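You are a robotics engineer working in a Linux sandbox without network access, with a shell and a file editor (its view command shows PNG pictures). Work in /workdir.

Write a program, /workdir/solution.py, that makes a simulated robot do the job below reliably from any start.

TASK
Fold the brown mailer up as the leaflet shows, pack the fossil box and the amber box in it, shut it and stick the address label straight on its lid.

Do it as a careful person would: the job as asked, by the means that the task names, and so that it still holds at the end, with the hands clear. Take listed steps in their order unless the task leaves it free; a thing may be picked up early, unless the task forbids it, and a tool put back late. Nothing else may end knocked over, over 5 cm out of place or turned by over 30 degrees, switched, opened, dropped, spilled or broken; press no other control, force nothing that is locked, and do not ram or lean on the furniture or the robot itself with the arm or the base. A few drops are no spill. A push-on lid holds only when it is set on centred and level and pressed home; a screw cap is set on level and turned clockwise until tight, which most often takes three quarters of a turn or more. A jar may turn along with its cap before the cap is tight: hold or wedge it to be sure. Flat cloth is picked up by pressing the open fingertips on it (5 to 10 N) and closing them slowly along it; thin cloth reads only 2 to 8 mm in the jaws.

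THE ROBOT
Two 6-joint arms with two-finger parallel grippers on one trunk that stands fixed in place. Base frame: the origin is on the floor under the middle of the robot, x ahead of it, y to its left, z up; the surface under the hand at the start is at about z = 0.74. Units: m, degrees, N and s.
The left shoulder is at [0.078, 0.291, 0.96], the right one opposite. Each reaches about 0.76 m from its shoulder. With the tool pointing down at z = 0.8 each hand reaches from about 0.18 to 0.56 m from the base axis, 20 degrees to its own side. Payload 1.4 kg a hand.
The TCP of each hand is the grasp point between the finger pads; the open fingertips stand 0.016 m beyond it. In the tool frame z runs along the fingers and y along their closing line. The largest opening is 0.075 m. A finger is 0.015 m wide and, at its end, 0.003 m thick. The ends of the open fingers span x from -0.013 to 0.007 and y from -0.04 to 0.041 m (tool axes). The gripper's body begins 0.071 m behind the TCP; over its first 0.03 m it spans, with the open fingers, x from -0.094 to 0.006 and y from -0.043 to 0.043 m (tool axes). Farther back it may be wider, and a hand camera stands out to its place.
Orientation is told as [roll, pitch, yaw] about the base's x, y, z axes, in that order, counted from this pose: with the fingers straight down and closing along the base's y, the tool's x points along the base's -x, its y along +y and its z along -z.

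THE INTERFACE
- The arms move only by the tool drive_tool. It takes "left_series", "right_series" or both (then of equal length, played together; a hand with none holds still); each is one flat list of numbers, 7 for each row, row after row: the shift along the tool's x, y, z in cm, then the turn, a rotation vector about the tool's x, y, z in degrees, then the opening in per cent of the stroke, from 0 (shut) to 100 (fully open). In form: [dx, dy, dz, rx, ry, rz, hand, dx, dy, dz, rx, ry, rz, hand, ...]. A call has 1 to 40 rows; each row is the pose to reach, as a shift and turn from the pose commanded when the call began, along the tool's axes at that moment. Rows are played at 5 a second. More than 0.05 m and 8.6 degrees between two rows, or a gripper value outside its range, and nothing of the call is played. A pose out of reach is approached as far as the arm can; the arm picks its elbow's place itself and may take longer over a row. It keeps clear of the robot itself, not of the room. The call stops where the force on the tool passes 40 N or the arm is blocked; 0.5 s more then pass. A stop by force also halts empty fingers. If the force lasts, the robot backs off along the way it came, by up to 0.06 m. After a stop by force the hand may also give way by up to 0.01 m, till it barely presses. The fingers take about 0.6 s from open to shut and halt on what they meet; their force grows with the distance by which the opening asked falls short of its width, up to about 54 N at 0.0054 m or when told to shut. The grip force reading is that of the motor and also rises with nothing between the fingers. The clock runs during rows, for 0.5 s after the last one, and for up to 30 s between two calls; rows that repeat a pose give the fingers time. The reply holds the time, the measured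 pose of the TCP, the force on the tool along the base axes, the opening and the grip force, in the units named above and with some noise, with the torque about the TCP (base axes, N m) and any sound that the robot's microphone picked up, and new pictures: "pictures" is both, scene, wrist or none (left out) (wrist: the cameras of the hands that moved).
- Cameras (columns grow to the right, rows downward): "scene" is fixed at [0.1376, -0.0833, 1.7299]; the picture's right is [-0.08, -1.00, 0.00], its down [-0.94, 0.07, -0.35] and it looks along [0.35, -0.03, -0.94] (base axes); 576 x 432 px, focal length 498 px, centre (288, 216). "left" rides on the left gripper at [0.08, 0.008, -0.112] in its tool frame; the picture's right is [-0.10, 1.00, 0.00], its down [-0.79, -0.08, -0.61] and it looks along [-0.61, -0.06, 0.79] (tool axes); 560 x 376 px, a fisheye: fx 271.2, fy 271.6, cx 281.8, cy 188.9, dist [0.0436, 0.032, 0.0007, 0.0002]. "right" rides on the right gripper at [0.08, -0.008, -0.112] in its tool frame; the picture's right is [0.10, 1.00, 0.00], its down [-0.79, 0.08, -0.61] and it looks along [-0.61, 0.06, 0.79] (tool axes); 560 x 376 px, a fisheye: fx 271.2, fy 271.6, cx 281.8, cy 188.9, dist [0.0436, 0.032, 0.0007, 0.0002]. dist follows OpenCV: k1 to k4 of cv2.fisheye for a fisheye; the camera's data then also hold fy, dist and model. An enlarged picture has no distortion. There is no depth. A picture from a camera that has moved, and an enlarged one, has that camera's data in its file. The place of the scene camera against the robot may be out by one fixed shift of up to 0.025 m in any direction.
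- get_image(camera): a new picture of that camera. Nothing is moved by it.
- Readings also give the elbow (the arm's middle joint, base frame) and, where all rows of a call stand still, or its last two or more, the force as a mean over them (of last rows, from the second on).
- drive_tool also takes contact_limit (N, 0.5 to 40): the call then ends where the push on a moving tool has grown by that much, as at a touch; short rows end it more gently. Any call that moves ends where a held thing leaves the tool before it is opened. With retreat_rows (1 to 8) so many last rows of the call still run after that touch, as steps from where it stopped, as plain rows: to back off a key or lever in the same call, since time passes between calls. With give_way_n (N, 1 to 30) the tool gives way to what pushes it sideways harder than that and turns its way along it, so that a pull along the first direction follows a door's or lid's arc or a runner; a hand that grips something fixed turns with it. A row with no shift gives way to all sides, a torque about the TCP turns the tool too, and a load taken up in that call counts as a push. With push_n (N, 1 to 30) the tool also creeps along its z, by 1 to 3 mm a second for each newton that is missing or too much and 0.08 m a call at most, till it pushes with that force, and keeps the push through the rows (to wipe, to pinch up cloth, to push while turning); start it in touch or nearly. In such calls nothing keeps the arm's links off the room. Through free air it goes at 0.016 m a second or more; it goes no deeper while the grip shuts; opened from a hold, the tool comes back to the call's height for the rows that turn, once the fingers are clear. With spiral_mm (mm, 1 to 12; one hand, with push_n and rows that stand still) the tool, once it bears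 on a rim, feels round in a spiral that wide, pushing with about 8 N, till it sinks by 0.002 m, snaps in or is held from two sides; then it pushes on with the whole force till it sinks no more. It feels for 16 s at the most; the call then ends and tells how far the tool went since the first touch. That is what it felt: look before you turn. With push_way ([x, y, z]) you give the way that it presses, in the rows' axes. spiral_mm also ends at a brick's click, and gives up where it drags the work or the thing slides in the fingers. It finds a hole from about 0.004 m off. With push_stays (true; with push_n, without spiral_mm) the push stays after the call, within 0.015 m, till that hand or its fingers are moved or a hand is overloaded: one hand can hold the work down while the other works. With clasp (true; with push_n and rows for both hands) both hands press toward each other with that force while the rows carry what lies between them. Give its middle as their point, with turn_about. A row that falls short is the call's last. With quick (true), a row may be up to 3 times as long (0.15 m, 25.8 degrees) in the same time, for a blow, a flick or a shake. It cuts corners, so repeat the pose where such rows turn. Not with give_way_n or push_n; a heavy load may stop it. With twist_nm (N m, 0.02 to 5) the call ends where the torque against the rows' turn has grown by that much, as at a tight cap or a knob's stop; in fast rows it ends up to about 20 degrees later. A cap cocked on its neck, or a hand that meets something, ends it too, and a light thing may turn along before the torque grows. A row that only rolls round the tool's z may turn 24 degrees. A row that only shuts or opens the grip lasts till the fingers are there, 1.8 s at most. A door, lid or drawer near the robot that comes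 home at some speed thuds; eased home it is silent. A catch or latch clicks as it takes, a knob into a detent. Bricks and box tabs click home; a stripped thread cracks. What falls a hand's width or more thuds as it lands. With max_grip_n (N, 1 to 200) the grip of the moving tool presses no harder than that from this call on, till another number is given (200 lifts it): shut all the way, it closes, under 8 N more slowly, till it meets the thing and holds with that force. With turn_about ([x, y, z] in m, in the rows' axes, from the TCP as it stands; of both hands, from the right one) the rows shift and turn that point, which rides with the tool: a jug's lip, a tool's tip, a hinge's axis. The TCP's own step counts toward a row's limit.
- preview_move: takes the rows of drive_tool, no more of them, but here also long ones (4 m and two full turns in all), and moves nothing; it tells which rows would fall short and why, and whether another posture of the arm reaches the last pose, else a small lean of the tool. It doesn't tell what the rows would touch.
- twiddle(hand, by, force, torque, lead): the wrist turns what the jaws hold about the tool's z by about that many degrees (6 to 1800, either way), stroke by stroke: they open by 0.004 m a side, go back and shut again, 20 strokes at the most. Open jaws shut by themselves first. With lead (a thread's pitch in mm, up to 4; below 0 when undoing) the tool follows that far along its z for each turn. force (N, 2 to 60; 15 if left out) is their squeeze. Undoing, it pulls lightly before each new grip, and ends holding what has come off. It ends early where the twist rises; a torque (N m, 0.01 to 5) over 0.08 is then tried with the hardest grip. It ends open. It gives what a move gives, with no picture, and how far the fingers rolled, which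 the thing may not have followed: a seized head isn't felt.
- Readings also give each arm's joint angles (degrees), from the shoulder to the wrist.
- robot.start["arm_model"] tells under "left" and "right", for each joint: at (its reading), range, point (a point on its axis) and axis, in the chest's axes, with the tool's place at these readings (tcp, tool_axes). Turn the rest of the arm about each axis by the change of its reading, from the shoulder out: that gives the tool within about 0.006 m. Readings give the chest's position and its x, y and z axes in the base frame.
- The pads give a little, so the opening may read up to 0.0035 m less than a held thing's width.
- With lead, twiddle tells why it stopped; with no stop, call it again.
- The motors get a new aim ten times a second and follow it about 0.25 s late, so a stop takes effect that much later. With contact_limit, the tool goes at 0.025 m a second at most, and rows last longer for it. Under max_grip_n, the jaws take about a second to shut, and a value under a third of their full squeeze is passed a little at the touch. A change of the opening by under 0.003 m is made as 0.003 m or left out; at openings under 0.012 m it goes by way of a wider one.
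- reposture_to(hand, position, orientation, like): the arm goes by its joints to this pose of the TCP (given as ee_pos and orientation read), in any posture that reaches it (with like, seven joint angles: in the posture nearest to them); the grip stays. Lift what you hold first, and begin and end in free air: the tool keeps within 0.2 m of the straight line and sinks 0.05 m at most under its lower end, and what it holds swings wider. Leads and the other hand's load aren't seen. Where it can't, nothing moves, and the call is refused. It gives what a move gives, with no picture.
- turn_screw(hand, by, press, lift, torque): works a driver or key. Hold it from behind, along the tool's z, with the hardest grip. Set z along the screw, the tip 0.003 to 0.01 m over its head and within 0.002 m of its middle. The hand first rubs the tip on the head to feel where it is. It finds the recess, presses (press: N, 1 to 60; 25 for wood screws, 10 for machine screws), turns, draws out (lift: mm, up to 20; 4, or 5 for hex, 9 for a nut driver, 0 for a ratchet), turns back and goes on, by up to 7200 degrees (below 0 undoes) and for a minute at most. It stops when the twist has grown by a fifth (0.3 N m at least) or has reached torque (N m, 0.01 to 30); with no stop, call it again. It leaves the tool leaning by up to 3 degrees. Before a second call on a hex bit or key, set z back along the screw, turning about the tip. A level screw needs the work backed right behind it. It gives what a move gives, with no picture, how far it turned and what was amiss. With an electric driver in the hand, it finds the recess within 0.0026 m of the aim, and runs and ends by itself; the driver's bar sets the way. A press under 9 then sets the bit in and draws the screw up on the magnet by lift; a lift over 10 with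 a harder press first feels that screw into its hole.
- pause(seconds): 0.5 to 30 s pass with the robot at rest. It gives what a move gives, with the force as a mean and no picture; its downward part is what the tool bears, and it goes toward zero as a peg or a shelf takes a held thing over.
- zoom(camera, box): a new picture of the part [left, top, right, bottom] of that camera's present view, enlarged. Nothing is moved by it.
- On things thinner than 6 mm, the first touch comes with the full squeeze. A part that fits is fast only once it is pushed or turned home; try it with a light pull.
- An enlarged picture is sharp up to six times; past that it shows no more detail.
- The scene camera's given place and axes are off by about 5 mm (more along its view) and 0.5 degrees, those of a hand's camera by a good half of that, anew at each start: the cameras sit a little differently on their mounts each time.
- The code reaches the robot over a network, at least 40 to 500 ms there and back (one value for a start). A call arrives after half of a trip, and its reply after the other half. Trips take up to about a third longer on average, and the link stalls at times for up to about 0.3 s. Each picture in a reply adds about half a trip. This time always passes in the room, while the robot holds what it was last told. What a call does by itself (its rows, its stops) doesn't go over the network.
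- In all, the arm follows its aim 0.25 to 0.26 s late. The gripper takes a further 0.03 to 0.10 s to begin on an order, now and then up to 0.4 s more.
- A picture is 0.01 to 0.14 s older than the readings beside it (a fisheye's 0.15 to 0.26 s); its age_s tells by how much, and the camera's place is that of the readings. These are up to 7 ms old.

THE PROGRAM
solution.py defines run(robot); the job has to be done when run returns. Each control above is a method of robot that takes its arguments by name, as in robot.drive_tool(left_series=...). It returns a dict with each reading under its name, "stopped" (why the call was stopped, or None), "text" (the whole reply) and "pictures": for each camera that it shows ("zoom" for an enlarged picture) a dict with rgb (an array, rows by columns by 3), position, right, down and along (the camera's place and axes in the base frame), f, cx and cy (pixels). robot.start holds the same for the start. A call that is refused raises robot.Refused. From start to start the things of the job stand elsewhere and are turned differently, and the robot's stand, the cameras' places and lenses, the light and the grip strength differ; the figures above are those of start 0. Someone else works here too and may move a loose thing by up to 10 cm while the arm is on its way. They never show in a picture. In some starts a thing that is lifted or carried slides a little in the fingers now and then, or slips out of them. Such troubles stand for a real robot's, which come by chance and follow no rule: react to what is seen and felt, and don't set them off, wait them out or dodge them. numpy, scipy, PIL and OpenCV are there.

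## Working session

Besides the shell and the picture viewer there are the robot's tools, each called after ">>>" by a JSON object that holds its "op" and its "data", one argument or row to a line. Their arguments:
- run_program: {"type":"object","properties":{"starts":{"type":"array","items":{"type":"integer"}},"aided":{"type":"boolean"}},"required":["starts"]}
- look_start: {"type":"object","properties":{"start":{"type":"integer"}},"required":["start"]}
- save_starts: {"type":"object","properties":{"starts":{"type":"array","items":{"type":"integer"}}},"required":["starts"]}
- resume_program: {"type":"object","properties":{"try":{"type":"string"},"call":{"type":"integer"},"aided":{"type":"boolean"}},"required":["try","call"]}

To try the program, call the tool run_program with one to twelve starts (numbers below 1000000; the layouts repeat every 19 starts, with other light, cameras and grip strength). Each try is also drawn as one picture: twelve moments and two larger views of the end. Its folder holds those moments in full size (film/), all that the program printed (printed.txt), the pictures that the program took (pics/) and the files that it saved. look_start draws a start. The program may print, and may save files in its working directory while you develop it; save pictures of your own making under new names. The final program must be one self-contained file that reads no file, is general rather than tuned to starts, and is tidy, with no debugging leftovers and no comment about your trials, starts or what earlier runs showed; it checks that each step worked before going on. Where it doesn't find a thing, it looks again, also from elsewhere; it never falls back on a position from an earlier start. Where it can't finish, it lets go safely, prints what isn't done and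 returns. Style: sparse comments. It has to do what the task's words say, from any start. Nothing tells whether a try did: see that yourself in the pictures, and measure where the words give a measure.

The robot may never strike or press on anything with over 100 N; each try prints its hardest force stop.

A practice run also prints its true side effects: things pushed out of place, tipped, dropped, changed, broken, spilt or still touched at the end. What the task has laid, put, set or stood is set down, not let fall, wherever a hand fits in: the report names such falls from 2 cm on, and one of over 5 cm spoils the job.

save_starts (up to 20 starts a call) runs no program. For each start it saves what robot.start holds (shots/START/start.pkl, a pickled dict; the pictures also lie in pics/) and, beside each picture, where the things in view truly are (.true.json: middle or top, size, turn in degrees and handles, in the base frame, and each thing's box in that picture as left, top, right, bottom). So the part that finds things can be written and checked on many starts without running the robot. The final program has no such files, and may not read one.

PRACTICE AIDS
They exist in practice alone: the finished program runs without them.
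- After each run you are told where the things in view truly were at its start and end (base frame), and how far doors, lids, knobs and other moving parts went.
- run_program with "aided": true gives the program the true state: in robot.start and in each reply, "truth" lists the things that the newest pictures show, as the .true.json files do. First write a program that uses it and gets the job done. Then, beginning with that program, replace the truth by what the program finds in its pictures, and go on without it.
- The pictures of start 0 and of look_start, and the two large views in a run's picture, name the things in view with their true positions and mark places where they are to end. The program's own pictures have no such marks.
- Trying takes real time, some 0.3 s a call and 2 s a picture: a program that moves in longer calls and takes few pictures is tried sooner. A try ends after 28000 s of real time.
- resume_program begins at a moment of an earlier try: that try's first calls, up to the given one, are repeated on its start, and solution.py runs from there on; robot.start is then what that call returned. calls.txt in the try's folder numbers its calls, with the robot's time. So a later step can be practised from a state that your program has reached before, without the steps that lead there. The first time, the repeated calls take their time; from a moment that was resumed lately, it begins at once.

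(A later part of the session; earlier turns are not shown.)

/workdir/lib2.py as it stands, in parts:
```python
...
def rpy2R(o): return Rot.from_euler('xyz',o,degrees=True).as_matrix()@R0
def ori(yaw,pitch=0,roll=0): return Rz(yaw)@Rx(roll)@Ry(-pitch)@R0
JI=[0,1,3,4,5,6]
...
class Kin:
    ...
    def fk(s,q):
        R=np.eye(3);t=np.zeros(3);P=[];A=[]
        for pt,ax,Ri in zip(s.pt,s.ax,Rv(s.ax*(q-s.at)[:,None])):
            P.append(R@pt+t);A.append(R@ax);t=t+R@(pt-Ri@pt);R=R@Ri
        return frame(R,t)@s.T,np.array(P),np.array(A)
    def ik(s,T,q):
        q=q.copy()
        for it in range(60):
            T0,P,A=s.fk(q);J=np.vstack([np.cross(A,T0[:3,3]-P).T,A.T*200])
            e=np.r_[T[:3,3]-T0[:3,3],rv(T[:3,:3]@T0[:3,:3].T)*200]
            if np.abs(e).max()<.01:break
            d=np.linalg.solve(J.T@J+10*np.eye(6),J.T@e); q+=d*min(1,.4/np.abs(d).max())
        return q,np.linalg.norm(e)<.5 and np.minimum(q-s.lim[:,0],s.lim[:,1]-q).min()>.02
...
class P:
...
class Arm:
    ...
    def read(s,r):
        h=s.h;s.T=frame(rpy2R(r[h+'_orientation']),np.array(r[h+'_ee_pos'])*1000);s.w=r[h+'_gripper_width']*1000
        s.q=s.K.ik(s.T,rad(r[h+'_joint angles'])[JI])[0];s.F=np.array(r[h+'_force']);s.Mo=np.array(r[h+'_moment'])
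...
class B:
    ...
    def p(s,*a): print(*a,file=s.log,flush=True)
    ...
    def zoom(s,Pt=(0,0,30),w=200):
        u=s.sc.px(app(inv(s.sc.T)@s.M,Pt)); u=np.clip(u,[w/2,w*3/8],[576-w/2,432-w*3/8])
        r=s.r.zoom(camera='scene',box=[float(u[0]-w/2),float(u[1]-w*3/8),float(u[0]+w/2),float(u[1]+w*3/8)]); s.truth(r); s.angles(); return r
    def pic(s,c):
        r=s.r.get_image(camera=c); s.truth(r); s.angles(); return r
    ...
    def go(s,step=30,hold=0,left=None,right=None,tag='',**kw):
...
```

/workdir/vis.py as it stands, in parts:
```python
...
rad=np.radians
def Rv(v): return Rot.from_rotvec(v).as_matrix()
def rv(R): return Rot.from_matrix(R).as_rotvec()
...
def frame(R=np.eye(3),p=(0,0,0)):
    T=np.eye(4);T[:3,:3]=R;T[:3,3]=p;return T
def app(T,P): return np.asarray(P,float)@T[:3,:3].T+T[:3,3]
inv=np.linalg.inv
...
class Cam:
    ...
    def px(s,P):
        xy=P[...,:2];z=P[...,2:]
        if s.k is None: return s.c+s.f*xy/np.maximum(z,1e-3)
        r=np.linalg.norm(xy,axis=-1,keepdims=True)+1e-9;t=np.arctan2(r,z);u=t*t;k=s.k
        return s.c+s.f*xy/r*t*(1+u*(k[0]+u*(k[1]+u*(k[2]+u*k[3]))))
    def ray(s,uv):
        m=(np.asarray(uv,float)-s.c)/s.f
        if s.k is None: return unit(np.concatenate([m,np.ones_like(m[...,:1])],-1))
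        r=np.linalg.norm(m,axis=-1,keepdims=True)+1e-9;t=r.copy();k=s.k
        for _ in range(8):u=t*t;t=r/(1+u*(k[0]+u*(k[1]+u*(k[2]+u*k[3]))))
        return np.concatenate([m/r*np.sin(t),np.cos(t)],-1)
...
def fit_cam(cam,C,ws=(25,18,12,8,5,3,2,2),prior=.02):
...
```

```bash
cd /workdir && cat lib2.py && echo ------- && diff <(cat vis.py lib2.py) solution.py; cat last.sh; cat mont.py
```

```text
import pickle
np.set_printoptions(precision=1,suppress=True,linewidth=200)
R0=np.diag([-1.,1,-1])
def Rx(a): return Rv([rad(a),0,0])
def Ry(a): return Rv([0,rad(a),0])
def rpy2R(o): return Rot.from_euler('xyz',o,degrees=True).as_matrix()@R0
def ori(yaw,pitch=0,roll=0): return Rz(yaw)@Rx(roll)@Ry(-pitch)@R0
JI=[0,1,3,4,5,6]
STIFF=np.array([80,80,80,10,10,10.])
class Kin:
    def __init__(s,m):
        chest=np.array([0,0,960.])
        s.at=rad(m['at'])[JI]; s.lim=rad(m['range'])[JI]
        s.pt=np.array(m['point'])[JI]*1000+chest; s.ax=unit(np.array(m['axis'])[JI])
        U,_,V=np.linalg.svd(np.array(m['tool_axes']).T); s.T=frame(U@V,np.array(m['tcp'])*1000+chest)
    def fk(s,q):
        R=np.eye(3);t=np.zeros(3);P=[];A=[]
        for pt,ax,Ri in zip(s.pt,s.ax,Rv(s.ax*(q-s.at)[:,None])):
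            P.append(R@pt+t);A.append(R@ax);t=t+R@(pt-Ri@pt);R=R@Ri
        return frame(R,t)@s.T,np.array(P),np.array(A)
    def ik(s,T,q):
        q=q.copy()
        for it in range(60):
            T0,P,A=s.fk(q);J=np.vstack([np.cross(A,T0[:3,3]-P).T,A.T*200])
            e=np.r_[T[:3,3]-T0[:3,3],rv(T[:3,:3]@T0[:3,:3].T)*200]
            if np.abs(e).max()<.01:break
            d=np.linalg.solve(J.T@J+10*np.eye(6),J.T@e); q+=d*min(1,.4/np.abs(d).max())
        return q,np.linalg.norm(e)<.5 and np.minimum(q-s.lim[:,0],s.lim[:,1]-q).min()>.02
def tipoff(g,side): return np.array([-2,side*g/2,16.])
class P:
    def __init__(s,p,R,g=0,side=0,F=(0,0,0)): s.p=np.array(p,float);s.R=R;s.g=g;s.side=side;s.F=np.array(F,float)
    def T(s): return frame(s.R,s.p-s.R@tipoff(s.g,s.side))
    def moved(s,M): return P(app(M,s.p),M[:3,:3]@s.R,s.g,s.side,M[:3,:3]@s.F)
    def on(s,side): return P(app(s.T(),tipoff(s.g,side)),s.R,s.g,side,s.F)
    def to(s,o,t): return P(s.p+(o.p-s.p)*t,s.R@Rv(rv(s.R.T@o.R)*t),s.g+(o.g-s.g)*t,o.side,s.F+(o.F-s.F)*t)
class Arm:
    def __init__(s,h,r):
        s.h=h;s.K=Kin(r['arm_model'][h]);s.read(r);s.cmd=s.T;s.qd=s.q;s.dir=np.zeros(6)
        s.goal=P(app(s.T,tipoff(0,0)),s.T[:3,:3],round(s.w,0));s.lag=rad([.28,.85,.65,.55,.45,.45])
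    def read(s,r):
        h=s.h;s.T=frame(rpy2R(r[h+'_orientation']),np.array(r[h+'_ee_pos'])*1000);s.w=r[h+'_gripper_width']*1000
        s.q=s.K.ik(s.T,rad(r[h+'_joint angles'])[JI])[0];s.F=np.array(r[h+'_force']);s.Mo=np.array(r[h+'_moment'])
    def aim(s,w):
        q,ok=s.K.ik(w.T(),s.qd);s.dir=np.clip(s.dir+(q-s.qd)/rad(.1),-1,1);s.qd=q;s.goal=w
        _,Pt,A=s.K.fk(q);s.qc=q+s.dir*s.lag+np.cross(A,w.p-Pt)@w.F/1000/STIFF
        return s.K.fk(s.qc)[0],ok
class B:
    def __init__(s,robot):
        s.r=robot; s.last=robot.start; s.log=open('log.txt','w'); s.rec=[]
        s.A={h:Arm(h,s.last) for h in('left','right')}
        s.sc=Cam(s.last['pictures']['scene']); s.T={}; s.truth(s.last)
        m=s.T['brown mailer']; s.M=frame(Rz(m['yaw']+90),[m['centre'][0]*1000,m['centre'][1]*1000,740])
    def p(s,*a): print(*a,file=s.log,flush=True)
    def truth(s,r):
        t=r.get('truth',[]); t=t['things'] if isinstance(t,dict) else t
        s.now={x['name']:x for x in t}; s.T.update(s.now)
    def angles(s):
        m=s.now.get('brown mailer',{})
        s.p('   t',s.last['clock'],m.get('centre'),m.get('yaw'),m.get('tilt'),{k[13:]:x['now'] for k,x in s.now.items() if abs(x.get('now',0))>.5})
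    def zoom(s,Pt=(0,0,30),w=200):
        u=s.sc.px(app(inv(s.sc.T)@s.M,Pt)); u=np.clip(u,[w/2,w*3/8],[576-w/2,432-w*3/8])
        r=s.r.zoom(camera='scene',box=[float(u[0]-w/2),float(u[1]-w*3/8),float(u[0]+w/2),float(u[1]+w*3/8)]); s.truth(r); s.angles(); return r
    def pic(s,c):
        r=s.r.get_image(camera=c); s.truth(r); s.angles(); return r
    def tip(s,h): a=s.A[h]; return app(inv(s.M)@a.T,tipoff(a.w,a.goal.side))
    def go(s,step=30,hold=0,left=None,right=None,tag='',**kw):
        T={h:[w.moved(s.M) for w in(t if isinstance(t,list) else [t])] for h,t in(('left',left),('right',right)) if t is not None}
        rows={h:[] for h in T}; cur={h:s.A[h].goal for h in T}
        for k in range(len(next(iter(T.values())))):
            n=1
            for h in T:
                w=T[h][k];c=cur[h]=cur[h].on(w.side)
                n=max(n,np.linalg.norm(w.p-c.p)/step,np.degrees(np.linalg.norm(rv(c.R.T@w.R)))/5.5,np.linalg.norm(w.F-c.F)/2.5,np.linalg.norm(w.T()[:3,3]-c.T()[:3,3])/32)
            n=int(np.ceil(n))
            for h in T: rows[h]+=[cur[h].to(T[h][k],i/n) for i in range(1,n+1)]; cur[h]=T[h][k]
        for h in T: rows[h]+=rows[h][-1:]*hold
        for i in range(0,len(rows[h]),40):
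            a={}
            for h in T:
                A=s.A[h];C=inv(A.cmd);L=a[h+'_series']=[]
                for w in rows[h][i:i+40]:
                    A.cmd,ok=A.aim(w);D=C@A.cmd
                    if not ok:s.p('!!IK',h,tag,np.degrees(A.qd))
                    L+=[float(x) for x in(*D[:3,3]/10,*np.degrees(rv(D[:3,:3])),np.clip(w.g/.75,0,100))]
            s.last=s.r.drive_tool(**a,**kw)
            for A in s.A.values():A.read(s.last)
            ex=[l for l in s.last['text'].split('\n') if not l.startswith(('left_','right_','clock','chest','left joints','right joints','truth'))]
            if ex: s.p('   TEXT',str(ex)[:400])
        for h in T:
            A=s.A[h];Mi=inv(s.M);w=A.goal.moved(Mi)
            s.rec.append((h,A.qc,A.qd,A.q,A.dir,A.F,A.Mo,A.goal.F))
            s.p(tag,h[0],'t',s.last['clock'],'want',w.p,'err',s.tip(h)-w.p,'rot',np.degrees(Mi[:3,:3]@rv(A.T[:3,:3]@A.goal.R.T)),'F',Mi[:3,:3]@A.F,'w',round(A.w,1),s.last['stopped'] or '')
        if 'pictures' in kw: s.truth(s.last); s.angles()
        return s.last
-------
229a230,245
> def run(robot):
>     b=B(robot)
>     RL=ori(-80,35); RR=ori(90,10,-5)
>     b.go(left=P([20,200,180],ori(-30,10),0),right=P([-130,-120,150],ori(45,0),75))
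>     b.go(left=P([30,60,60],RL,0),right=P([-135,-50,50],RR,75,1))
>     for p in([-135,-50,30],[-120,-50,30],[-120,-35,30],[-135,-35,30],[-135,-50,30],[-135,-50,40],[-125,-50,20]): b.go(right=P(p,RR,75,1),step=4)
>     b.go(left=P([30,60,10],RL,0),right=P([-122,-50,4],RR,75,1),step=6)
>     b.go(left=P([30,60,10],RL,0,F=[0,0,-8]),right=P([-122,-50,3],RR,75,1,F=[0,0,-2]))
>     z=b.tip('right')[2]
>     for x in(-116,-110,-106): b.go(right=P([x,-50,z],RR,75,1,F=[3,0,-1.5]),step=2)
>     robot.zoom(camera='right',box=[280,120,420,214]); x=b.tip('right')[0]
>     for a in(10,20,30,45):
>         b.go(right=P([x+58-56*np.cos(rad(a)),-50,z+56*np.sin(rad(a))],RR,75,1,F=[3,0,0]),step=3,pictures='wrist')
>     b.go(right=P([-130,-50,30],RR,75,1),step=10,pictures='wrist')
>     robot.pause(seconds=10); b.zoom()
>     pickle.dump(b.rec,open('rec.pkl','wb'))
# last.sh ncols scale : log + montage of the newest run
d=$(ls -d runs/* | tail -1); echo $d; cat $d/log.txt
python3 mont.py tmp/a.png ${1:-3} ${2:-1} $(ls $d/pics/*.png | grep -v /000_ | tail -${3:-12})
import sys,cv2,numpy as np,glob
# mont.py out ncols scale files...
out,nc,sc=sys.argv[1],int(sys.argv[2]),float(sys.argv[3])
fs=sys.argv[4:]
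ims=[]
for f in fs:
    im=cv2.imread(f)
    im=cv2.resize(im,None,fx=sc,fy=sc,interpolation=cv2.INTER_AREA if sc<1 else cv2.INTER_CUBIC)
    cv2.putText(im,f.split('/')[-1][:-4],(3,14),0,.5,(0,255,255),1)
    ims.append(im)
H=max(i.shape[0] for i in ims);W=max(i.shape[1] for i in ims)
nr=-(-len(ims)//nc)
o=np.zeros((H*nr,W*nc,3),np.uint8)
for k,im in enumerate(ims): o[k//nc*H:k//nc*H+im.shape[0],k%nc*W:k%nc*W+im.shape[1]]=im
cv2.imwrite(out,o)
```

View /workdir/start0/pics/000_scene.png

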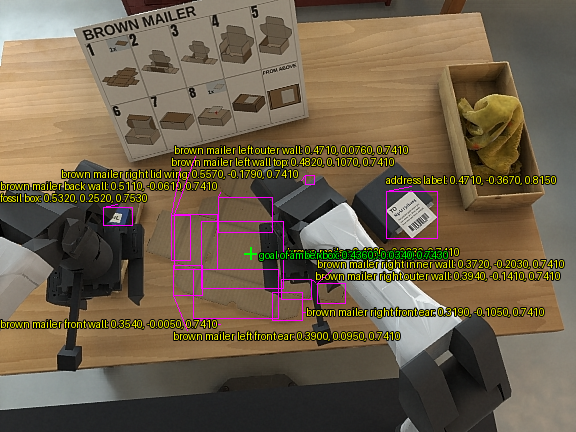

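```bash
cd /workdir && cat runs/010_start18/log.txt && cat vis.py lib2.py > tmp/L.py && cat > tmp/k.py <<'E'
import sys;sys.path.insert(0,'tmp')
from L import *
np.set_printoptions(precision=2,suppress=True,linewidth=200)
st=pickle.load(open('shots/18/start.pkl','rb'))
K={h:Kin(st['arm_model'][h]) for h in('left','right')}
rec=pickle.load(open('runs/010_start18/rec.pkl','rb'))
X=[];Y=[]
for h,qc,qd,q,d,F,Mo,Fg in rec:
    T,Pt,A=K[h].fk(q)
    tau=np.cross(A,T[:3,3]-Pt)@F/1000+A@Mo
    print(h[0],'qc-q',np.degrees(qc-q),'tau',tau)
    X.append(qc-q);Y.append(tau)
X=np.array(X);Y=np.array(Y)
for j in range(6): print(j,np.polyfit(X[:,j],Y[:,j],1))
T,Pt,A=K['right'].fk(rec[-3][3]);print(Pt,A,T)
E
python3 tmp/k.py
```

```text
 l t 3.0 want [ 20. 200. 180.] err [-0.6 -2.4  0.1] rot [-0. -0. -0.] F [-1.7  1.  -1.4] w 0.0 
 r t 3.0 want [-130. -120.  150.] err [-0.4 -0.8 -2.2] rot [-0.3  0.  -0.1] F [0.4 0.2 0.8] w 75.1 
 l t 5.8 want [30. 60. 60.] err [-0.7 -0.9 -1.9] rot [ 0.  -0.  -0.2] F [ 1.2 -0.4 -0.1] w 0.0 
 r t 5.8 want [-135.  -50.   50.] err [-3.  -1.2 -0.8] rot [-0.5  0.6 -0.2] F [1.9 0.9 0. ] w 75.1 
 r t 7.4 want [-135.  -50.   30.] err [-1.5  0.  -0.9] rot [-0.3  0.3 -0. ] F [0.2 0.1 0.5] w 75.1 
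 r t 8.8 want [-120.  -50.   30.] err [-1.4  1.4 -1. ] rot [0.  0.2 0.3] F [-1.8 -0.2  0.1] w 75.1 
 r t 10.1 want [-120.  -35.   30.] err [-3.1 -0.4 -0.5] rot [-0.2  0.3 -0. ] F [-0.6 -0.8 -0.1] w 75.1 
 r t 11.5 want [-135.  -35.   30.] err [-1.3 -0.5 -0.9] rot [-0.2  0.3 -0.1] F [ 0.3  0.  -0.1] w 75.1 
 r t 12.9 want [-135.  -50.   30.] err [-1.7  0.4 -0.9] rot [0.1 0.3 0.1] F [ 0.6  0.4 -0.6] w 75.1 
 r t 14.1 want [-135.  -50.   40.] err [-0.7  0.1  0.8] rot [0.  0.4 0.1] F [-0.3  0.8  0.2] w 75.1 
 r t 15.8 want [-125.  -50.   20.] err [ 1.8  0.1 -0.7] rot [ 0.1 -0.  -0.1] F [-1.3 -0.   0. ] w 75.1 
 l t 18.2 want [30. 60. 10.] err [-3.8 -0.7  1.8] rot [-0.   0.2 -0.3] F [-0.1  0.1  3. ] w 0.0 
 r t 18.2 want [-122.  -50.    4.] err [2.1 0.7 1.1] rot [ 0.1 -0.2 -0.1] F [-0.9  0.4  0.1] w 75.1 
 l t 19.6 want [30. 60. 10.] err [-4.8 -0.2 -0.6] rot [ 0.2  0.4 -0.3] F [ 1.1  1.  10.1] w 0.0 
 r t 19.6 want [-122.  -50.    3.] err [ 3.6  0.5 -1.1] rot [ 0.4 -0.4  0.1] F [0.6 0.8 3.2] w 75.1 
 r t 20.9 want [-116.   -50.     1.9] err [ 2.7 -0.2  0.2] rot [-0.1 -0.5  0.1] F [-3.2 -1.7 -0.8] w 75.1 
 r t 22.1 want [-110.   -50.     1.9] err [-0.7 -2.3 -0. ] rot [-0.2  0.3  0.1] F [-1.3 -0.   2.1] w 75.1 
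 r t 23.3 want [-106.   -50.     1.9] err [-3.  -3.5 -0.4] rot [-0.4  0.6  0. ] F [-4.5 -1.   1.1] w 75.1 
 r t 24.7 want [-106.1  -50.    11.6] err [20.8  3.7  5.3] rot [ 0.9 -3.6  0.1] F [0.1 0.5 0.1] w 75.1 
   t 24.7 [0.471, -0.019, 0.741] -74.0 0 {}
 r t 26.1 want [-103.6  -50.    21. ] err [26.2  5.6  4. ] rot [ 1.5 -4.9  0.2] F [-0.9 -0.1 -0.6] w 75.1 
   t 26.1 [0.471, -0.019, 0.741] -74.0 0 {}
 r t 27.5 want [-99.5 -50.   29.9] err [24.1  6.3  4.2] rot [ 1.5 -5.   0.2] F [-0.2  1.1 -1. ] w 75.1 
   t 27.5 [0.471, -0.019, 0.741] -74.0 0 {}
 r t 29.2 want [-90.6 -50.   41.5] err [25.6  5.7  4.7] rot [ 1.3 -5.1  0.5] F [-0.9 -0.1 -0.1] w 75.1 
   t 29.2 [0.471, -0.019, 0.741] -74.0 0 {}
 r t 30.8 want [-130.  -50.   30.] err [ 1.5 -1.6 -0.6] rot [-0.4 -0.2 -0.1] F [ 2.2  0.8 -1.5] w 75.1 
   t 30.8 [0.471, -0.019, 0.741] -74.0 0 {}
   t 30.8 [0.471, -0.019, 0.741] -74.0 0 {}
l qc-q [-0.05  0.69 -0.39  0.45  0.39  0.12] tau [-0.01  0.55  0.84  0.47 -0.   -0.03]
r qc-q [-0.31  0.77  0.21 -0.12  0.18 -0.58] tau [ 0.05 -0.27 -0.29 -0.07 -0.   -0.  ]
l qc-q [ 0.15  0.62 -0.73 -0.27 -0.42 -0.38] tau [-0.23 -0.14 -0.41 -0.27  0.1  -0.05]
r qc-q [ 0.17  0.72  0.59 -1.04 -0.67 -0.71] tau [-0.01 -0.27 -0.74 -0.46 -0.01 -0.05]
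r qc-q [ 0.12  0.67  0.68 -0.74 -0.6  -0.63] tau [-0.03 -0.17 -0.15 -0.01  0.03  0.01]
r qc-q [-0.51  0.71 -0.7   0.6  -0.34 -0.45] tau [ 0.22  0.21  0.59  0.36 -0.1   0.05]
r qc-q [ 0.12  1.05 -1.15  0.55  0.39  0.27] tau [-0.13  0.18  0.35  0.21  0.06 -0.04]
r qc-q [ 0.25 -0.99  0.63 -0.69  0.4   0.3 ] tau [-0.03  0.02 -0.06 -0.03 -0.02 -0.01]
r qc-q [-0.33 -0.91  0.47 -0.5  -0.21 -0.47] tau [ 0.05  0.12 -0.12 -0.14  0.   -0.03]
r qc-q [-0.25 -0.92 -0.33 -0.03 -0.25 -0.36] tau [ 0.3  -0.1  -0.1  -0.04 -0.16  0.01]
r qc-q [-0.11  0.52 -0.28 -0.53 -0.32 -0.38] tau [ 0.16  0.25  0.52  0.33 -0.09  0.08]
l qc-q [ 0.01  1.41  0.12 -0.71 -0.29 -0.54] tau [-0.01 -1.33 -0.75 -0.18 -0.07 -0.02]
r qc-q [-0.21  0.82 -0.27 -0.64 -0.42 -0.51] tau [ 0.24  0.11  0.27  0.18 -0.09  0.08]
l qc-q [-0.06  3.81  1.73  3.15  1.55 -0.48] tau [-0.7  -4.65 -2.82 -0.78 -0.15 -0.05]
r qc-q [-0.02  1.02  0.13 -0.14 -0.15 -0.12] tau [ 0.2  -1.29 -0.95 -0.2  -0.03 -0.02]
r qc-q [-0.54  0.76 -1.15 -3.36  0.62 -0.98] tau [-0.15  1.04  1.66  0.92  0.01  0.12]
r qc-q [-0.36  0.79 -1.29 -4.02  0.83 -0.89] tau [ 0.19 -0.41  0.19  0.41 -0.07  0.05]
r qc-q [-0.37  0.9  -1.61 -4.16  0.74 -0.93] tau [ 0.27  0.57  1.66  1.17 -0.12  0.2 ]
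r qc-q [-0.17 -1.19 -0.03 -1.47  0.33 -0.49] tau [ 0.2  -0.05 -0.09 -0.03 -0.08 -0.02]
r qc-q [-0.15 -1.31 -0.21  0.23  0.35 -0.43] tau [ 0.08  0.38  0.48  0.22 -0.05  0.05]
r qc-q [-0.38 -0.92 -0.84  0.61  0.26 -0.67] tau [ 0.44  0.37  0.16 -0.02 -0.19  0.03]
r qc-q [-0.34  0.6  -0.36  0.33  0.14 -0.31] tau [ 0.1   0.16  0.33  0.2  -0.06  0.03]
r qc-q [ 0.39 -1.01  0.76 -0.45  0.03  0.51] tau [-0.03  0.15 -0.58 -0.54 -0.02 -0.09]
0 [-20.89   0.  ]
1 [-36.59   0.04]
2 [-52.52  -0.16]
3 [-10.1   -0.03]
4 [-2.11 -0.04]
5 [-5.94 -0.03]
[[  60.   -300.    919.1 ]
 [  76.55 -288.81  960.  ]
 [ 209.06 -199.24 1170.08]
 [ 386.42  -79.35 1036.63]
 [ 432.69  -48.14  974.05]
 [ 405.38  -61.59  930.63]] [[ 0.    0.    1.  ]
 [-0.56  0.83  0.  ]
 [-0.56  0.83  0.  ]
 [-0.56  0.83  0.  ]
 [-0.81 -0.54 -0.24]
 [ 0.13  0.23 -0.97]] [[  0.22  -0.97   0.13 432.  ]
 [ -0.96  -0.19   0.23 -73.8 ]
 [ -0.2   -0.17  -0.97 795.6 ]
 [  0.     0.     0.     1.  ]]
```

```bash
cd /workdir && ls runs/009_start18/pics | head -20; cat tmp/cal3.py; python3 mont.py tmp/a.png 2 1.3 runs/010_start18/pics/*_right.png; ls runs/010_start18/pics
```

```text
000_left.json
000_left.png
000_right.json
000_right.png
000_scene.json
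000_scene.png
002_left.json
002_left.png
005_left.json
005_left.png
007_left.json
007_left.png
010_left.json
010_left.png
012_left.json
012_left.png
015_left.json
015_left.png
018_left.json
018_left.png
import sys; sys.path.insert(0,'.')
from vis import *
import pickle,lib1
exec(open('tmp/cal2.py').read().split('for f,O in')[0].split('np.set_print')[0])
src=open('tmp/cal2.py').read(); exec(src[src.index('np.set_print'):src.index('for f,O in')])
sk=lambda v:np.array([[0,-v[2],v[1]],[v[2],0,-v[0]],[-v[1],v[0],0]])
for f,O in OUT.items():
    Ks={h:lib1.Kin(O['model'][h]) for h in('left','right')}
    obs=[o for o in O['obs'] if o['n']>50]
    for o in obs:
        K=Ks[o['h']];qm=rad(np.array(o['q'])[[0,1,3,4,5,6]])
        q=o['q2']=K.ik(o['tool'][:3,3]/1000,o['tool'][:3,:3],qm)[0];o['g']=grav(K,q);mount=inv(o['tool'])@o['cam']
        o['e']=np.degrees(K.ik(*o['cmd'],qm)[0]-q)
        seen=O['M']@inv(o['C'])@inv(mount);t=o['tool']
        o['y']=np.r_[seen[:3,3]-t[:3,3],np.degrees(rv(seen[:3,:3]@t[:3,:3].T))]
        J=K.fk(q,True)[2].copy();J[:3]*=1000*np.pi/180;o['J']=J
        R=t[:3,:3];o['Jm']=np.block([[R,-sk(t[:3,3]-o['cam'][:3,3])@R*np.pi/180],[0*R,R]])
        o['Jb']=np.block([[np.eye(3),-sk(t[:3,3]-O['M'][:3,3])*np.pi/180],[0*R,np.eye(3)]])
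    terms={'off':(lambda o:o['J'],2),'mt':(lambda o:o['Jm'],[3,3,3,.5,.5,.5]),'flex':(lambda o:o['J']*o['g'],1),'bl':(lambda o:o['J']*np.tanh(o['g']/.05),1),'dir':(lambda o:o['J']*np.tanh(o['e']/.2),1),'e':(lambda o:o['J']*o['e'],1),'gain':(lambda o:o['J']*(o['q2']-[.6,.7,1.5,.7,1.57,0]),2),'base':(lambda o:o['Jb'],[5,5,5,1,1,1])}
    for mode in(['off','mt'],['off','mt','base'],['off','mt','flex'],['off','mt','bl'],['off','mt','dir'],['off','mt','e'],['off','mt','gain'],['off','mt','flex','dir','bl'],['off','mt','flex','dir','bl','base'],['off','mt','flex','dir','bl','gain']):
        n=6*len(mode);A=[];y=[]
        for o in obs:
            a=np.zeros((6,3+2*n));a[:,:3]=-o['Jb'][:,[0,1,5]];k=3+n*(o['h']=='right');a[:,k:k+n]=np.hstack([terms[m][0](o) for m in mode]);A.append(a);y.append(o['y'])
        A=np.array(A);y=np.array(y);sg=np.r_[.5,.5,.3,np.tile(np.concatenate([np.ones(6)*terms[m][1] for m in mode]),2)]
        s=np.array([.7,.7,.7,.25,.25,.25]);w=np.ones(len(obs))
        for it in range(8):
            W=(w[:,None]/s).ravel();B=A.reshape(-1,A.shape[2])*W[:,None]
            x=np.linalg.solve(B.T@B+np.diag(sg**-2.),B.T@(y.ravel()*W));r=y-A@x;w=1/np.sqrt(1+((r/s)**2).mean(1)/3)
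        print(f[5:16],'+'.join(mode),'mad',np.median(abs(r),0)*1.48,'M',x[:3])
        if len(mode)==6 and mode[-1]=='gain':
            for v in(x[3:3+n],x[3+n:]):print('    ',*[f'{m}{v[6*i:6*i+6]}' for i,m in enumerate(mode)])
000_left.json
000_left.png
000_right.json
000_right.png
000_scene.json
000_scene.png
019_zoom.json
019_zoom.png
020_right.json
020_right.png
021_right.json
021_right.png
022_right.json
022_right.png
023_right.json
023_right.png
025_right.json
025_right.png
028_zoom.json
028_zoom.png
```

View /workdir/tmp/a.png

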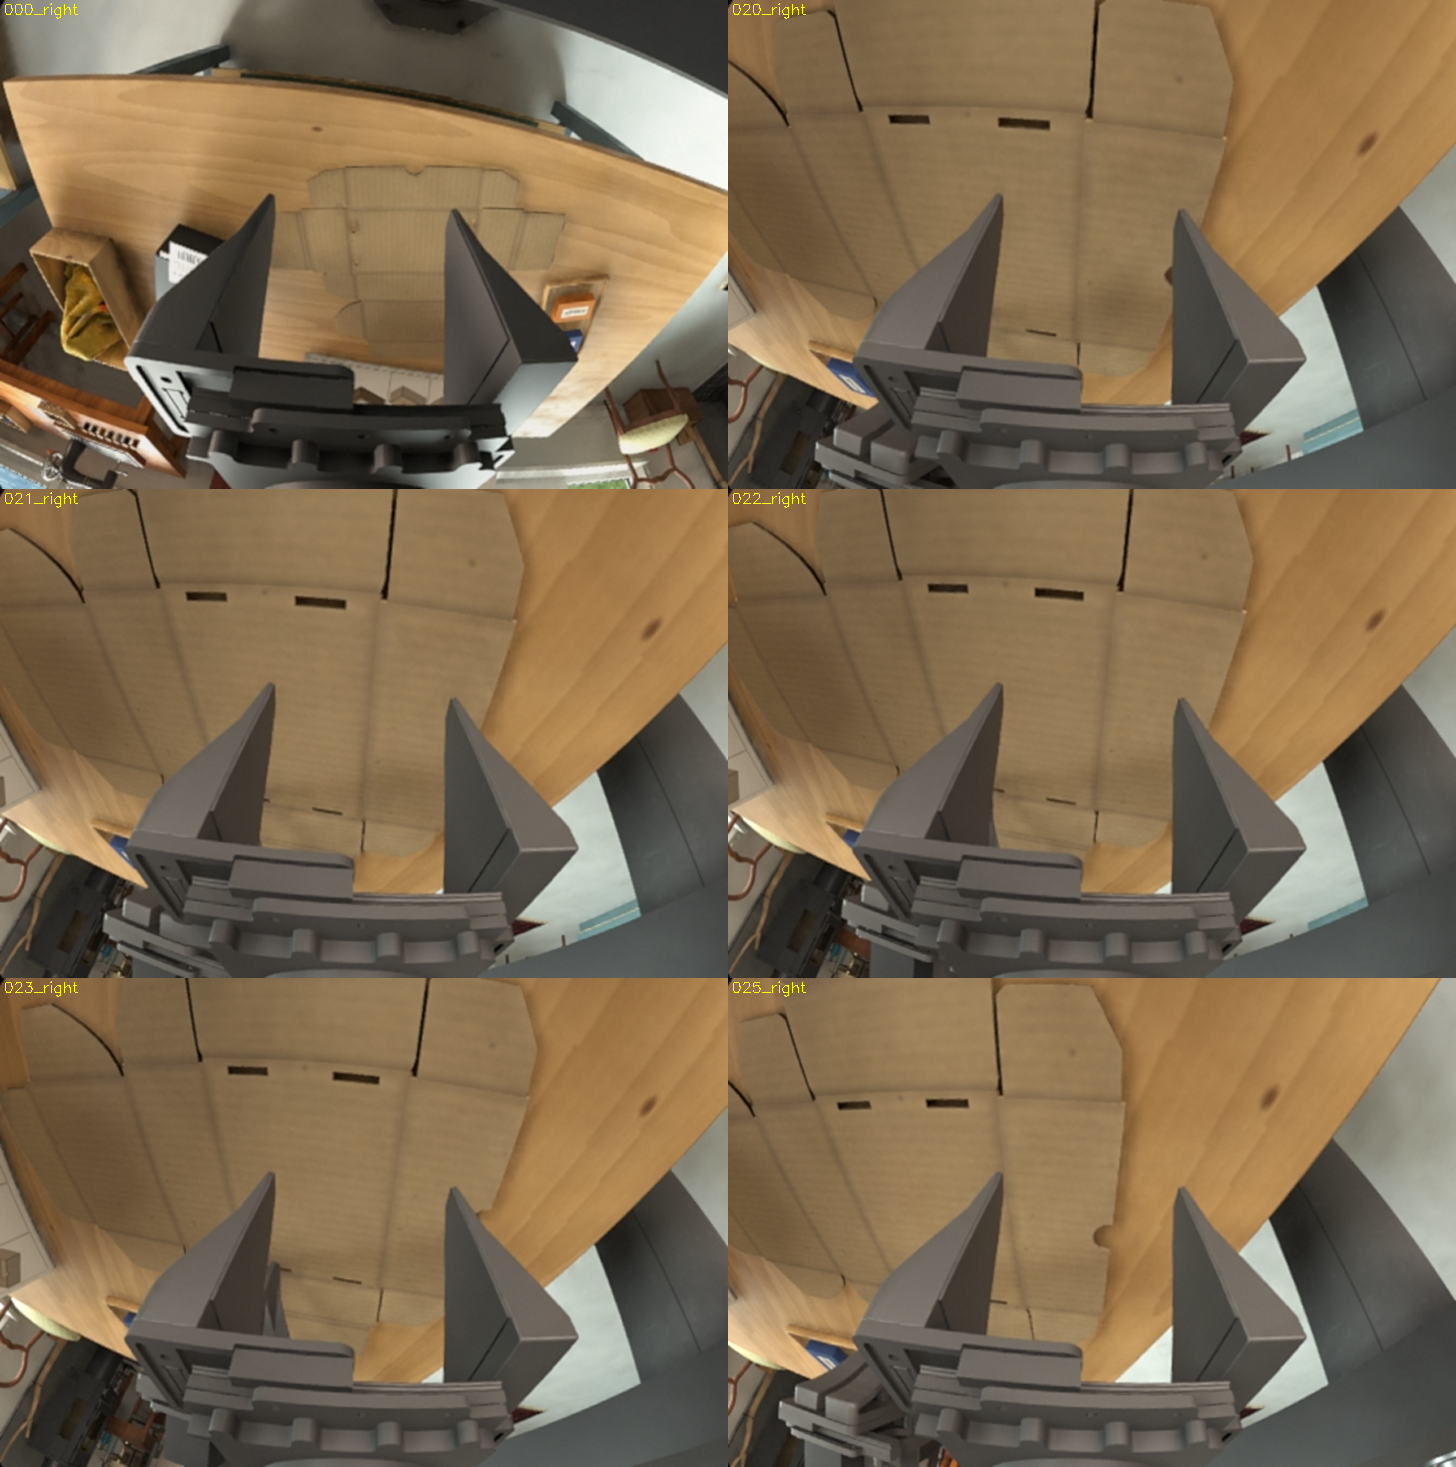

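View /workdir/runs/010_start18/pics/019_zoom.png

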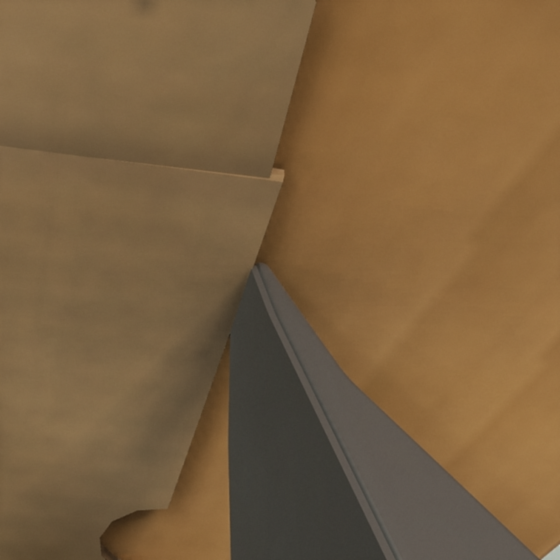

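```bash
cd /workdir && cat runs/010_start18/pics/019_zoom.json; echo; cat runs/010_start18/pics/020_right.json; cat tmp/cal2.py | head -30; python3 -c "
import pickle
s=pickle.load(open('shots/3/start.pkl','rb'));print(s.keys());print({k:(v if k!='rgb' else v.shape) for k,v in s['pictures']['left'].items()})"
```

```text
{"position": [0.4222, -0.1851, 0.8572], "right": [-0.9539, -0.285, -0.0935], "down": [-0.2609, 0.6346, 0.7274], "along": [-0.148, 0.7184, -0.6798], "f": 986.2, "cx": 6.4, "cy": 368.1, "age_s": 0.217}
{"position": [0.4365, -0.1774, 0.8727], "right": [-0.9443, -0.2835, -0.1673], "down": [-0.312, 0.6085, 0.7298], "along": [-0.105, 0.7412, -0.663], "f": 271.2, "cx": 281.8, "cy": 188.9, "fy": 271.6, "dist": [0.0436, 0.032, 0.0007, 0.0002], "model": "fisheye", "age_s": 0.2}import sys; sys.path.insert(0,'.')
from vis import *
import pickle,lib1
from scipy.optimize import least_squares
np.set_printoptions(precision=2,suppress=True,linewidth=200)
OUT=pickle.load(open('tmp/cal1.pkl','rb'))
def grav(K,q):
    p,R,J,P=K.fk(q,True);A=J[3:].T
    ms=[(1.2,(P[1]+P[2])/2,2),(1.0,(P[2]+P[3])/2,3),(.45,P[3]*.3+P[4]*.7,4),(.4,P[5],5),(.7,p+R@[-.04,0,-.09],6)]
    t=np.zeros(6)
    for m,c,k in ms:
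        t[:k]+=np.einsum('ij,ij->i',A[:k],np.cross(c-P[:k],[0,0,-9.8*m]))
    return t
for f,O in OUT.items():
    Ks={h:lib1.Kin(O['model'][h]) for h in('left','right')}
    obs=[o for o in O['obs'] if o['n']>50]
    for o in obs:
        K=Ks[o['h']];qm=rad(np.array(o['q'])[[0,1,3,4,5,6]])
        o['q2']=K.ik(o['tool'][:3,3]/1000,o['tool'][:3,:3],qm)[0];o['g']=grav(K,o['q2']);o['mount']=inv(o['tool'])@o['cam']
        o['e']=np.degrees(K.ik(*o['cmd'],qm)[0]-o['q2'])
    for mode in('off','flex','flex+bl','flex+bl+dir','all'):
        def res(x,raw=False):
            M=O['M']@frame(Rz(x[2]),[x[0],x[1],0]);out=[]
            for o in obs:
                y=x[3:39] if o['h']=='left' else x[39:]
                dq=y[:6].copy()
                if 'flex' in mode or mode=='all':dq+=y[12:18]*o['g']
                if 'bl' in mode or mode=='all':dq+=y[18:24]*np.tanh(o['g']/.05)
                if 'dir' in mode or mode=='all':dq+=y[24:30]*np.tanh(o['e']/.2)
                if mode=='all':dq+=y[30:36]*(o['q2']-[.6,.7,1.5,.7,1.57,0])
dict_keys(['stopped', 'text', 'clock', 'left_ee_pos', 'left_orientation', 'left_force', 'left_moment', 'left_gripper_width', 'left_gripper_force', 'left_joint angles', 'left_elbow', 'right_ee_pos', 'right_orientation', 'right_force', 'right_moment', 'right_gripper_width', 'right_gripper_force', 'right_joint angles', 'right_elbow', 'chest position', 'chest axes', 'pictures', 'arm_model'])
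{'position': array([0.2269, 0.5546, 1.0698]), 'right': array([0.0938, 0.9955, 0.0164]), 'down': array([ 0.787 , -0.0842,  0.6111]), 'along': array([ 0.6098, -0.0445, -0.7914]), 'f': 271.2, 'cx': 281.8, 'cy': 188.9, 'fy': 271.6, 'dist': array([0.0436, 0.032 , 0.0007, 0.0002]), 'model': 'fisheye', 'age_s': 0.184, 'rgb': (376, 560, 3)}
```

```bash
cd /workdir && python3 - <<'E'
s=open('lib2.py').read()
s=s.replace("s.h=h;s.K=Kin(r['arm_model'][h]);s.read(r);s.cmd=s.T;","s.h=h;s.K=Kin(r['arm_model'][h]);s.off=np.zeros(6);s.mount=np.zeros(3);s.read(r);s.cmd=s.Tr;")
s=s.replace("""h=s.h;s.T=frame(rpy2R(r[h+'_orientation']),np.array(r[h+'_ee_pos'])*1000);s.w=r[h+'_gripper_width']*1000
        s.q=s.K.ik(s.T,rad(r[h+'_joint angles'])[JI])[0];""","""h=s.h;s.Tr=frame(rpy2R(r[h+'_orientation']),np.array(r[h+'_ee_pos'])*1000);s.w=r[h+'_gripper_width']*1000
        s.q=s.K.ik(s.Tr,rad(r[h+'_joint angles'])[JI])[0];s.T=s.K.fk(s.q+s.off)[0];""")
s=s.replace("q,ok=s.K.ik(w.T(),s.qd);s.dir=","q,ok=s.K.ik(w.T(),s.qd+s.off);q-=s.off;s.dir=")
s=s.replace("_,Pt,A=s.K.fk(q);s.qc","_,Pt,A=s.K.fk(q+s.off);s.qc")
s+='''    def tips(s,h):
        a=s.A[h];c=Cam(s.r.zoom(camera=h,box=[180,115,385,195])['pictures']['zoom']);mt=inv(a.Tr)@c.T;rays=[]
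        for side in(-1,1):
            u=c.px(app(inv(mt),[4,side*(a.w/2+1.2),16]))
            f=c.feat[...,0];m=(f<(np.median(f[:15])+np.percentile(f,3))/2).astype('u1')
            m=cv2.morphologyEx(m,cv2.MORPH_OPEN,np.ones((3,3)))
            n,lab,st,_=cv2.connectedComponentsWithStats(m);best=None
            for i in range(1,n):
                if st[i,4]>300 and st[i,1]+st[i,3]==len(m):
                    y,x=np.nonzero(lab==i);t=np.array([x[y<=y.min()+4].mean(),y.min()-.5])
                    if best is None or np.linalg.norm(t-u)<np.linalg.norm(best-u):best=t
            rays.append(mt[:3,:3]@c.ray(best))
        A=np.vstack([np.eye(3)-np.outer(d,d) for d in rays]);y=np.concatenate([(np.eye(3)-np.outer(d,d))@[4,sd*(a.w/2+1.2),16] for d,sd in zip(rays,(-1,1))])
        a.mount=np.linalg.lstsq(A,y,rcond=None)[0]-mt[:3,3];s.p('mount',h,a.mount,np.abs(A@(a.mount+mt[:3,3])-y).max())
    def look(s,h):
        a=s.A[h];r=s.pic(h);c=Cam(r['pictures'][h]);mt=inv(a.Tr)@c.T;mt[:3,3]+=a.mount
        C0=inv(a.T@mt)@s.M;F=[fit_cam(c,frame(Rv(rad(v)))@C0) for v in([0,0,0],[3,0,0],[-3,0,0],[0,3,0],[0,-3,0])]
        f=max([f for f in F if f],key=lambda f:f[1]);T=s.M@inv(f[0])@inv(mt);old=a.T
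        a.off=a.K.ik(T,a.q+a.off)[0]-a.q;a.T=T;D=inv(s.M)@T@inv(old)@s.M
        a.goal=P(app(T@inv(old),a.goal.p),(T@inv(old))[:3,:3]@a.goal.R,a.goal.g,a.goal.side,a.goal.F)
        s.p('look',h,f[1],f[2],'off',np.degrees(a.off),'moved',s.M[:3,:3].T@(T[:3,3]-old[:3,3]),np.degrees(rv(D[:3,:3])))
'''
open('lib3.py','w').write(s)
E
cat vis.py lib3.py > solution.py; cat >> solution.py <<'E'
def run(robot):
    b=B(robot)
    R=ori(90,0,-2.3)
    b.go(left=P([20,250,180],ori(-30,10),75),right=P([-50,-10,60],R,75,-1))
    b.tips('right');b.look('right')
    b.go(right=P([-50,20,15],R,72,-1),step=8);b.look('right')
    b.go(right=P([-50,20,3],R,72,-1),step=4)
    b.go(right=P([-50,20,3],R,72,-1,F=[0,0,-10]))
    b.look('right')
    b.go(right=[P([-50,20,3],R,g,-1,F=[0,0,-10]) for g in(69,66,63,60,57)],max_grip_n=8,hold=2)
    robot.zoom(camera='right',box=[180,115,385,195])
    for a in(5,10,20,30,40):
        b.go(right=P([-50,20,3],ori(90,0,a),55,-1,F=[0,0,-10]),pictures='wrist')
    b.go(right=P([-50,20,3],ori(90,0,40),75,-1,F=[0,0,-10]),pictures='wrist')
    b.go(right=P([-50,20,60],ori(90,0,20),75,-1),pictures='wrist')
    robot.pause(seconds=10); b.zoom()
E
```

```text
(no output)
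```

>>> {"op": "run_program", "data": {
  "starts": [18],
  "aided": true
}}

```text
start 18: the program ran to its end; ended at 31 s after 19 calls; force stops 1, the hardest at 40 N; side effects: none; picture: runs/011_start18/film.png
truly, at the start (base frame, m): brown mailer middle [0.463, -0.018, 0.741], turned -79.0 degrees; fossil box middle [0.625, 0.304, 0.753], turned -72.0 degrees; brown mailer inside top [0.467, -0.017, 0.743], turned -79.0 degrees; amber box middle [0.534, 0.275, 0.753], turned -72.0 degrees; address label middle [0.51, -0.305, 0.815], turned -104.0 degrees; brown mailer front wall middle [0.381, -0.034, 0.741], turned to 0.0 degrees (shut 90.0, open 0.0); brown mailer right front ear middle [0.402, -0.138, 0.741], turned to -0.0 degrees (shut 90.0, open 0.0); brown mailer left front ear middle [0.362, 0.071, 0.741], turned to -0.0 degrees (shut 90.0, open 0.0); brown mailer right outer wall middle [0.484, -0.132, 0.741], turned to -0.0 degrees (shut 90.0, open 0.0); brown mailer right wall top middle [0.49, -0.164, 0.741], turned to 0.0 degrees (shut 90.0, open 0.0); brown mailer right inner wall middle [0.497, -0.196, 0.741], turned to 0.0 degrees (shut 90.0, open 0.0); brown mailer left outer wall middle [0.441, 0.095, 0.741], turned to -0.0 degrees (shut 90.0, open 0.0); brown mailer left wall top middle [0.435, 0.128, 0.741], turned to 0.0 degrees (shut 90.0, open 0.0); brown mailer back wall middle [0.545, -0.002, 0.741], turned to -0.0 degrees (shut 90.0, open 0.0); brown mailer right back ear middle [0.563, -0.107, 0.741], turned to 0.0 degrees (shut 90.0, open 0.0); brown mailer left inner wall middle [0.429, 0.159, 0.741], turned to 0.0 degrees (shut 90.0, open 0.0)
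truly, at the end (base frame, m): brown mailer middle [0.479, -0.015, 0.742], turned -79.0 degrees; fossil box middle [0.625, 0.304, 0.753], turned -72.0 degrees; brown mailer inside top [0.483, -0.014, 0.743], turned -79.0 degrees; amber box middle [0.534, 0.275, 0.753], turned -72.0 degrees; address label middle [0.51, -0.305, 0.815], turned -104.0 degrees; brown mailer front wall middle [0.397, -0.031, 0.742], turned to 0.0 degrees (shut 90.0, open 0.0); brown mailer left front ear middle [0.378, 0.073, 0.742], turned to 0.0 degrees (shut 90.0, open 0.0); brown mailer left outer wall middle [0.457, 0.098, 0.742], turned to 0.0 degrees (shut 90.0, open 0.0); brown mailer left wall top middle [0.45, 0.131, 0.742], turned to -0.0 degrees (shut 90.0, open 0.0); brown mailer right front ear middle [0.419, -0.135, 0.742], turned to 0.1 degrees (shut 90.0, open 0.0); brown mailer left inner wall middle [0.444, 0.162, 0.742], turned to 0.0 degrees (shut 90.0, open 0.0); brown mailer back wall middle [0.561, 0.001, 0.742], turned to -0.0 degrees (shut 90.0, open 0.0); brown mailer right outer wall middle [0.501, -0.128, 0.742], turned to 0.0 degrees (shut 90.0, open 0.0); brown mailer left back ear middle [0.539, 0.105, 0.742], turned to 0.0 degrees (shut 90.0, open 0.0); brown mailer right wall top middle [0.508, -0.16, 0.742], turned to -0.0 degrees (shut 90.0, open 0.0); swap tray middle [0.58, 0.29, 0.746], turned -72.0 degrees
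truly, parts that move: brown mailer front wall turns from 90 (shut) to 0 (open) degrees: 0 at the start, 0 to 1.1 on the way, 0 at the end; brown mailer right front ear turns from 90 (shut) to 0 (open) degrees: -0 at the start, -0 to 0.1 on the way, 0.1 at the end; brown mailer left front ear turns from 90 (shut) to 0 (open) degrees: -0 at the start, -0 to -0 on the way, 0 at the end; brown mailer right outer wall turns from 90 (shut) to 0 (open) degrees: -0 at the start, -0 to -0 on the way, 0 at the end; brown mailer right wall top turns from 90 (shut) to 0 (open) degrees: 0 at the start, 0 to 0 on the way, -0 at the end; brown mailer right inner wall turns from 90 (shut) to 0 (open) degrees: 0 at the start, 0 to 0 on the way, 0 at the end; brown mailer left outer wall turns from 90 (shut) to 0 (open) degrees: -0 at the start, -0 to -0 on the way, 0 at the end; brown mailer left wall top turns from 90 (shut) to 0 (open) degrees: 0 at the start, 0 to 0 on the way, -0 at the end
```

```bash
cd /workdir && bash last.sh 3 .6 12
```

```text
runs/011_start18
 l t 4.4 want [ 20. 250. 180.] err [ 0.6 -1.4 -0.8] rot [-0.  -0.2  0. ] F [-2.   1.1 -1.4] w 75.1 
 r t 4.4 want [-50. -10.  60.] err [ 0.6  0.7 -1.5] rot [ 0.  -0.4  0.1] F [-0.9 -0.6  0.5] w 75.1 
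mount right [-3.1  2.2  3.1] 0.046626648101941726
   t 4.4 [0.463, -0.018, 0.741] -79.0 0 {}
look right 100 222 off [-0.   1.9 -2.8  3.9  3.5 -2.4] moved [  4.2 -10.9   1.7] [-4.7  0.6  2.3]
 r t 7.0 want [-50.  20.  15.] err [3.5 2.1 0.7] rot [ 0.4 -0.4 -0.1] F [0.5 1.3 0. ] w 72.2 
   t 7.0 [0.463, -0.018, 0.741] -79.0 0 {}
look right 64 167 off [-0.6  1.8 -1.8  2.9  2.8 -2.5] moved [-0.6 -3.1 -3.3] [ 0.7  0.4 -0.5]
 r t 8.5 want [-50.  20.   3.] err [ 2.2  0.5 -0.2] rot [ 0.2 -0.2 -0.2] F [-2.2 -2.1  0.9] w 72.2 
 r t 10.1 want [-50.  20.   3.] err [-0.1  2.6 -5.4] rot [ 0.4  0.5 -0.1] F [ 2.4  0.7 10.1] w 71.8 
   t 10.1 [0.463, -0.018, 0.741] -79.0 0 {}
look right 59 163 off [-0.8  1.1 -0.9  1.3  2.5 -2.3] moved [2.2 1.6 0.7] [ 1.  -0.8 -0.3]
 r t 12.4 want [-50.  20.   3.] err [-5.6  0.9 -4.8] rot [ 0.5  1.3 -0.1] F [-1.2 -0.3  9. ] w 56.6 
 r t 13.4 want [-50.  20.   3.] err [-5.9 -1.5 -5.8] rot [-0.6  1.3 -0.3] F [-2.2 -0.6  8.3] w 55.9 
   t 13.4 [0.463, -0.018, 0.742] -79.0 0 {}
 r t 14.2 want [-50.  20.   3.] err [-5.3 -1.8 -5.9] rot [-0.5  1.2 -0. ] F [-3.3 -1.   7.3] w 55.9 
   t 14.2 [0.463, -0.018, 0.742] -79.0 0 {}
!!IK right  [ 42.8  77.6  29.7  88.4  77.4 -58.2]
   TEXT ['stops so far: 1, the hardest at 40 N', 'stopped in row 2 (right hand): the force on the tool passed its limit at 40 N (the readings are from after the stop); the commanded pose is now the measured one']
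 r t 15.5 want [-50.  20.   3.] err [16.  11.3  3. ] rot [ 2.  -5.  -1.3] F [-1.7 -1.2  4. ] w 55.9 stopped in row 2 (right hand): the force on the tool passed its limit at 40 N (the readings are from after the stop); the commanded pose is now the measured one
   t 15.5 [0.475, -0.012, 0.742] -79.0 0 {}
!!IK right  [ 41.9  78.4  29.7  92.1  75.3 -60. ]
!!IK right  [ 41.1  79.3  29.7  95.9  73.4 -61.8]
   TEXT ['stops so far: 1, the hardest at 40 N']
 r t 16.6 want [-50.  20.   3.] err [ 7.6  5.7 -2.6] rot [  4.2 -11.4  -0.6] F [3.9 3.1 3.7] w 55.9 
   t 16.6 [0.473, -0.014, 0.742] -79.0 0 {}
!!IK right  [ 40.3  80.3  29.7  99.6  71.6 -63.6]
!!IK right  [ 39.6  81.4  29.7 103.4  70.1 -65.6]
   TEXT ['right hand out of reach, approached as far as the arm can: row 1 (row 1: joint 4 at its end (1 is at the shoulder); short by 0.015 m and 5.0 degrees)', 'stops so far: 1, the hardest at 40 N']
 r t 17.4 want [-50.  20.   3.] err [ 2.3  2.1 -3.5] rot [  3.6 -20.4  -0.8] F [3.5 3.2 3.2] w 55.9 
   t 17.4 [0.471, -0.016, 0.742] -78.0 0 {}
!!IK right  [ 40.   80.7  29.7 104.   69.8 -65.3]
   TEXT ['stops so far: 1, the hardest at 40 N']
 r t 18.8 want [-50.  20.   3.] err [ 9.2  6.1 -1.9] rot [  3.8 -20.4  -1. ] F [ 2.1  1.2 -0.4] w 74.7 
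   t 18.8 [0.479, -0.015, 0.742] -79.0 0 {}
!!IK right  [ 40.6  78.7  29.7 102.1  71.1 -63.7]
!!IK right  [ 41.2  76.7  29.7 100.3  72.5 -62.1]
!!IK right  [ 41.9  74.7  29.7  98.5  73.9 -60.6]
!!IK right  [ 42.6  69.5  36.1  93.2  75.5 -59.1]
!!IK right  [ 43.3  70.5  30.5  94.7  77.2 -57.7]
   TEXT ['stops so far: 1, the hardest at 40 N']
 r t 20.4 want [-50.  20.  60.] err [15.  19.2 37.9] rot [ -0.6 -12.9  -1. ] F [-2.  -2.1 -0.1] w 74.7 
   t 20.4 [0.479, -0.015, 0.742] -79.0 0 {}
   t 20.4 [0.479, -0.015, 0.742] -79.0 0 {}
```

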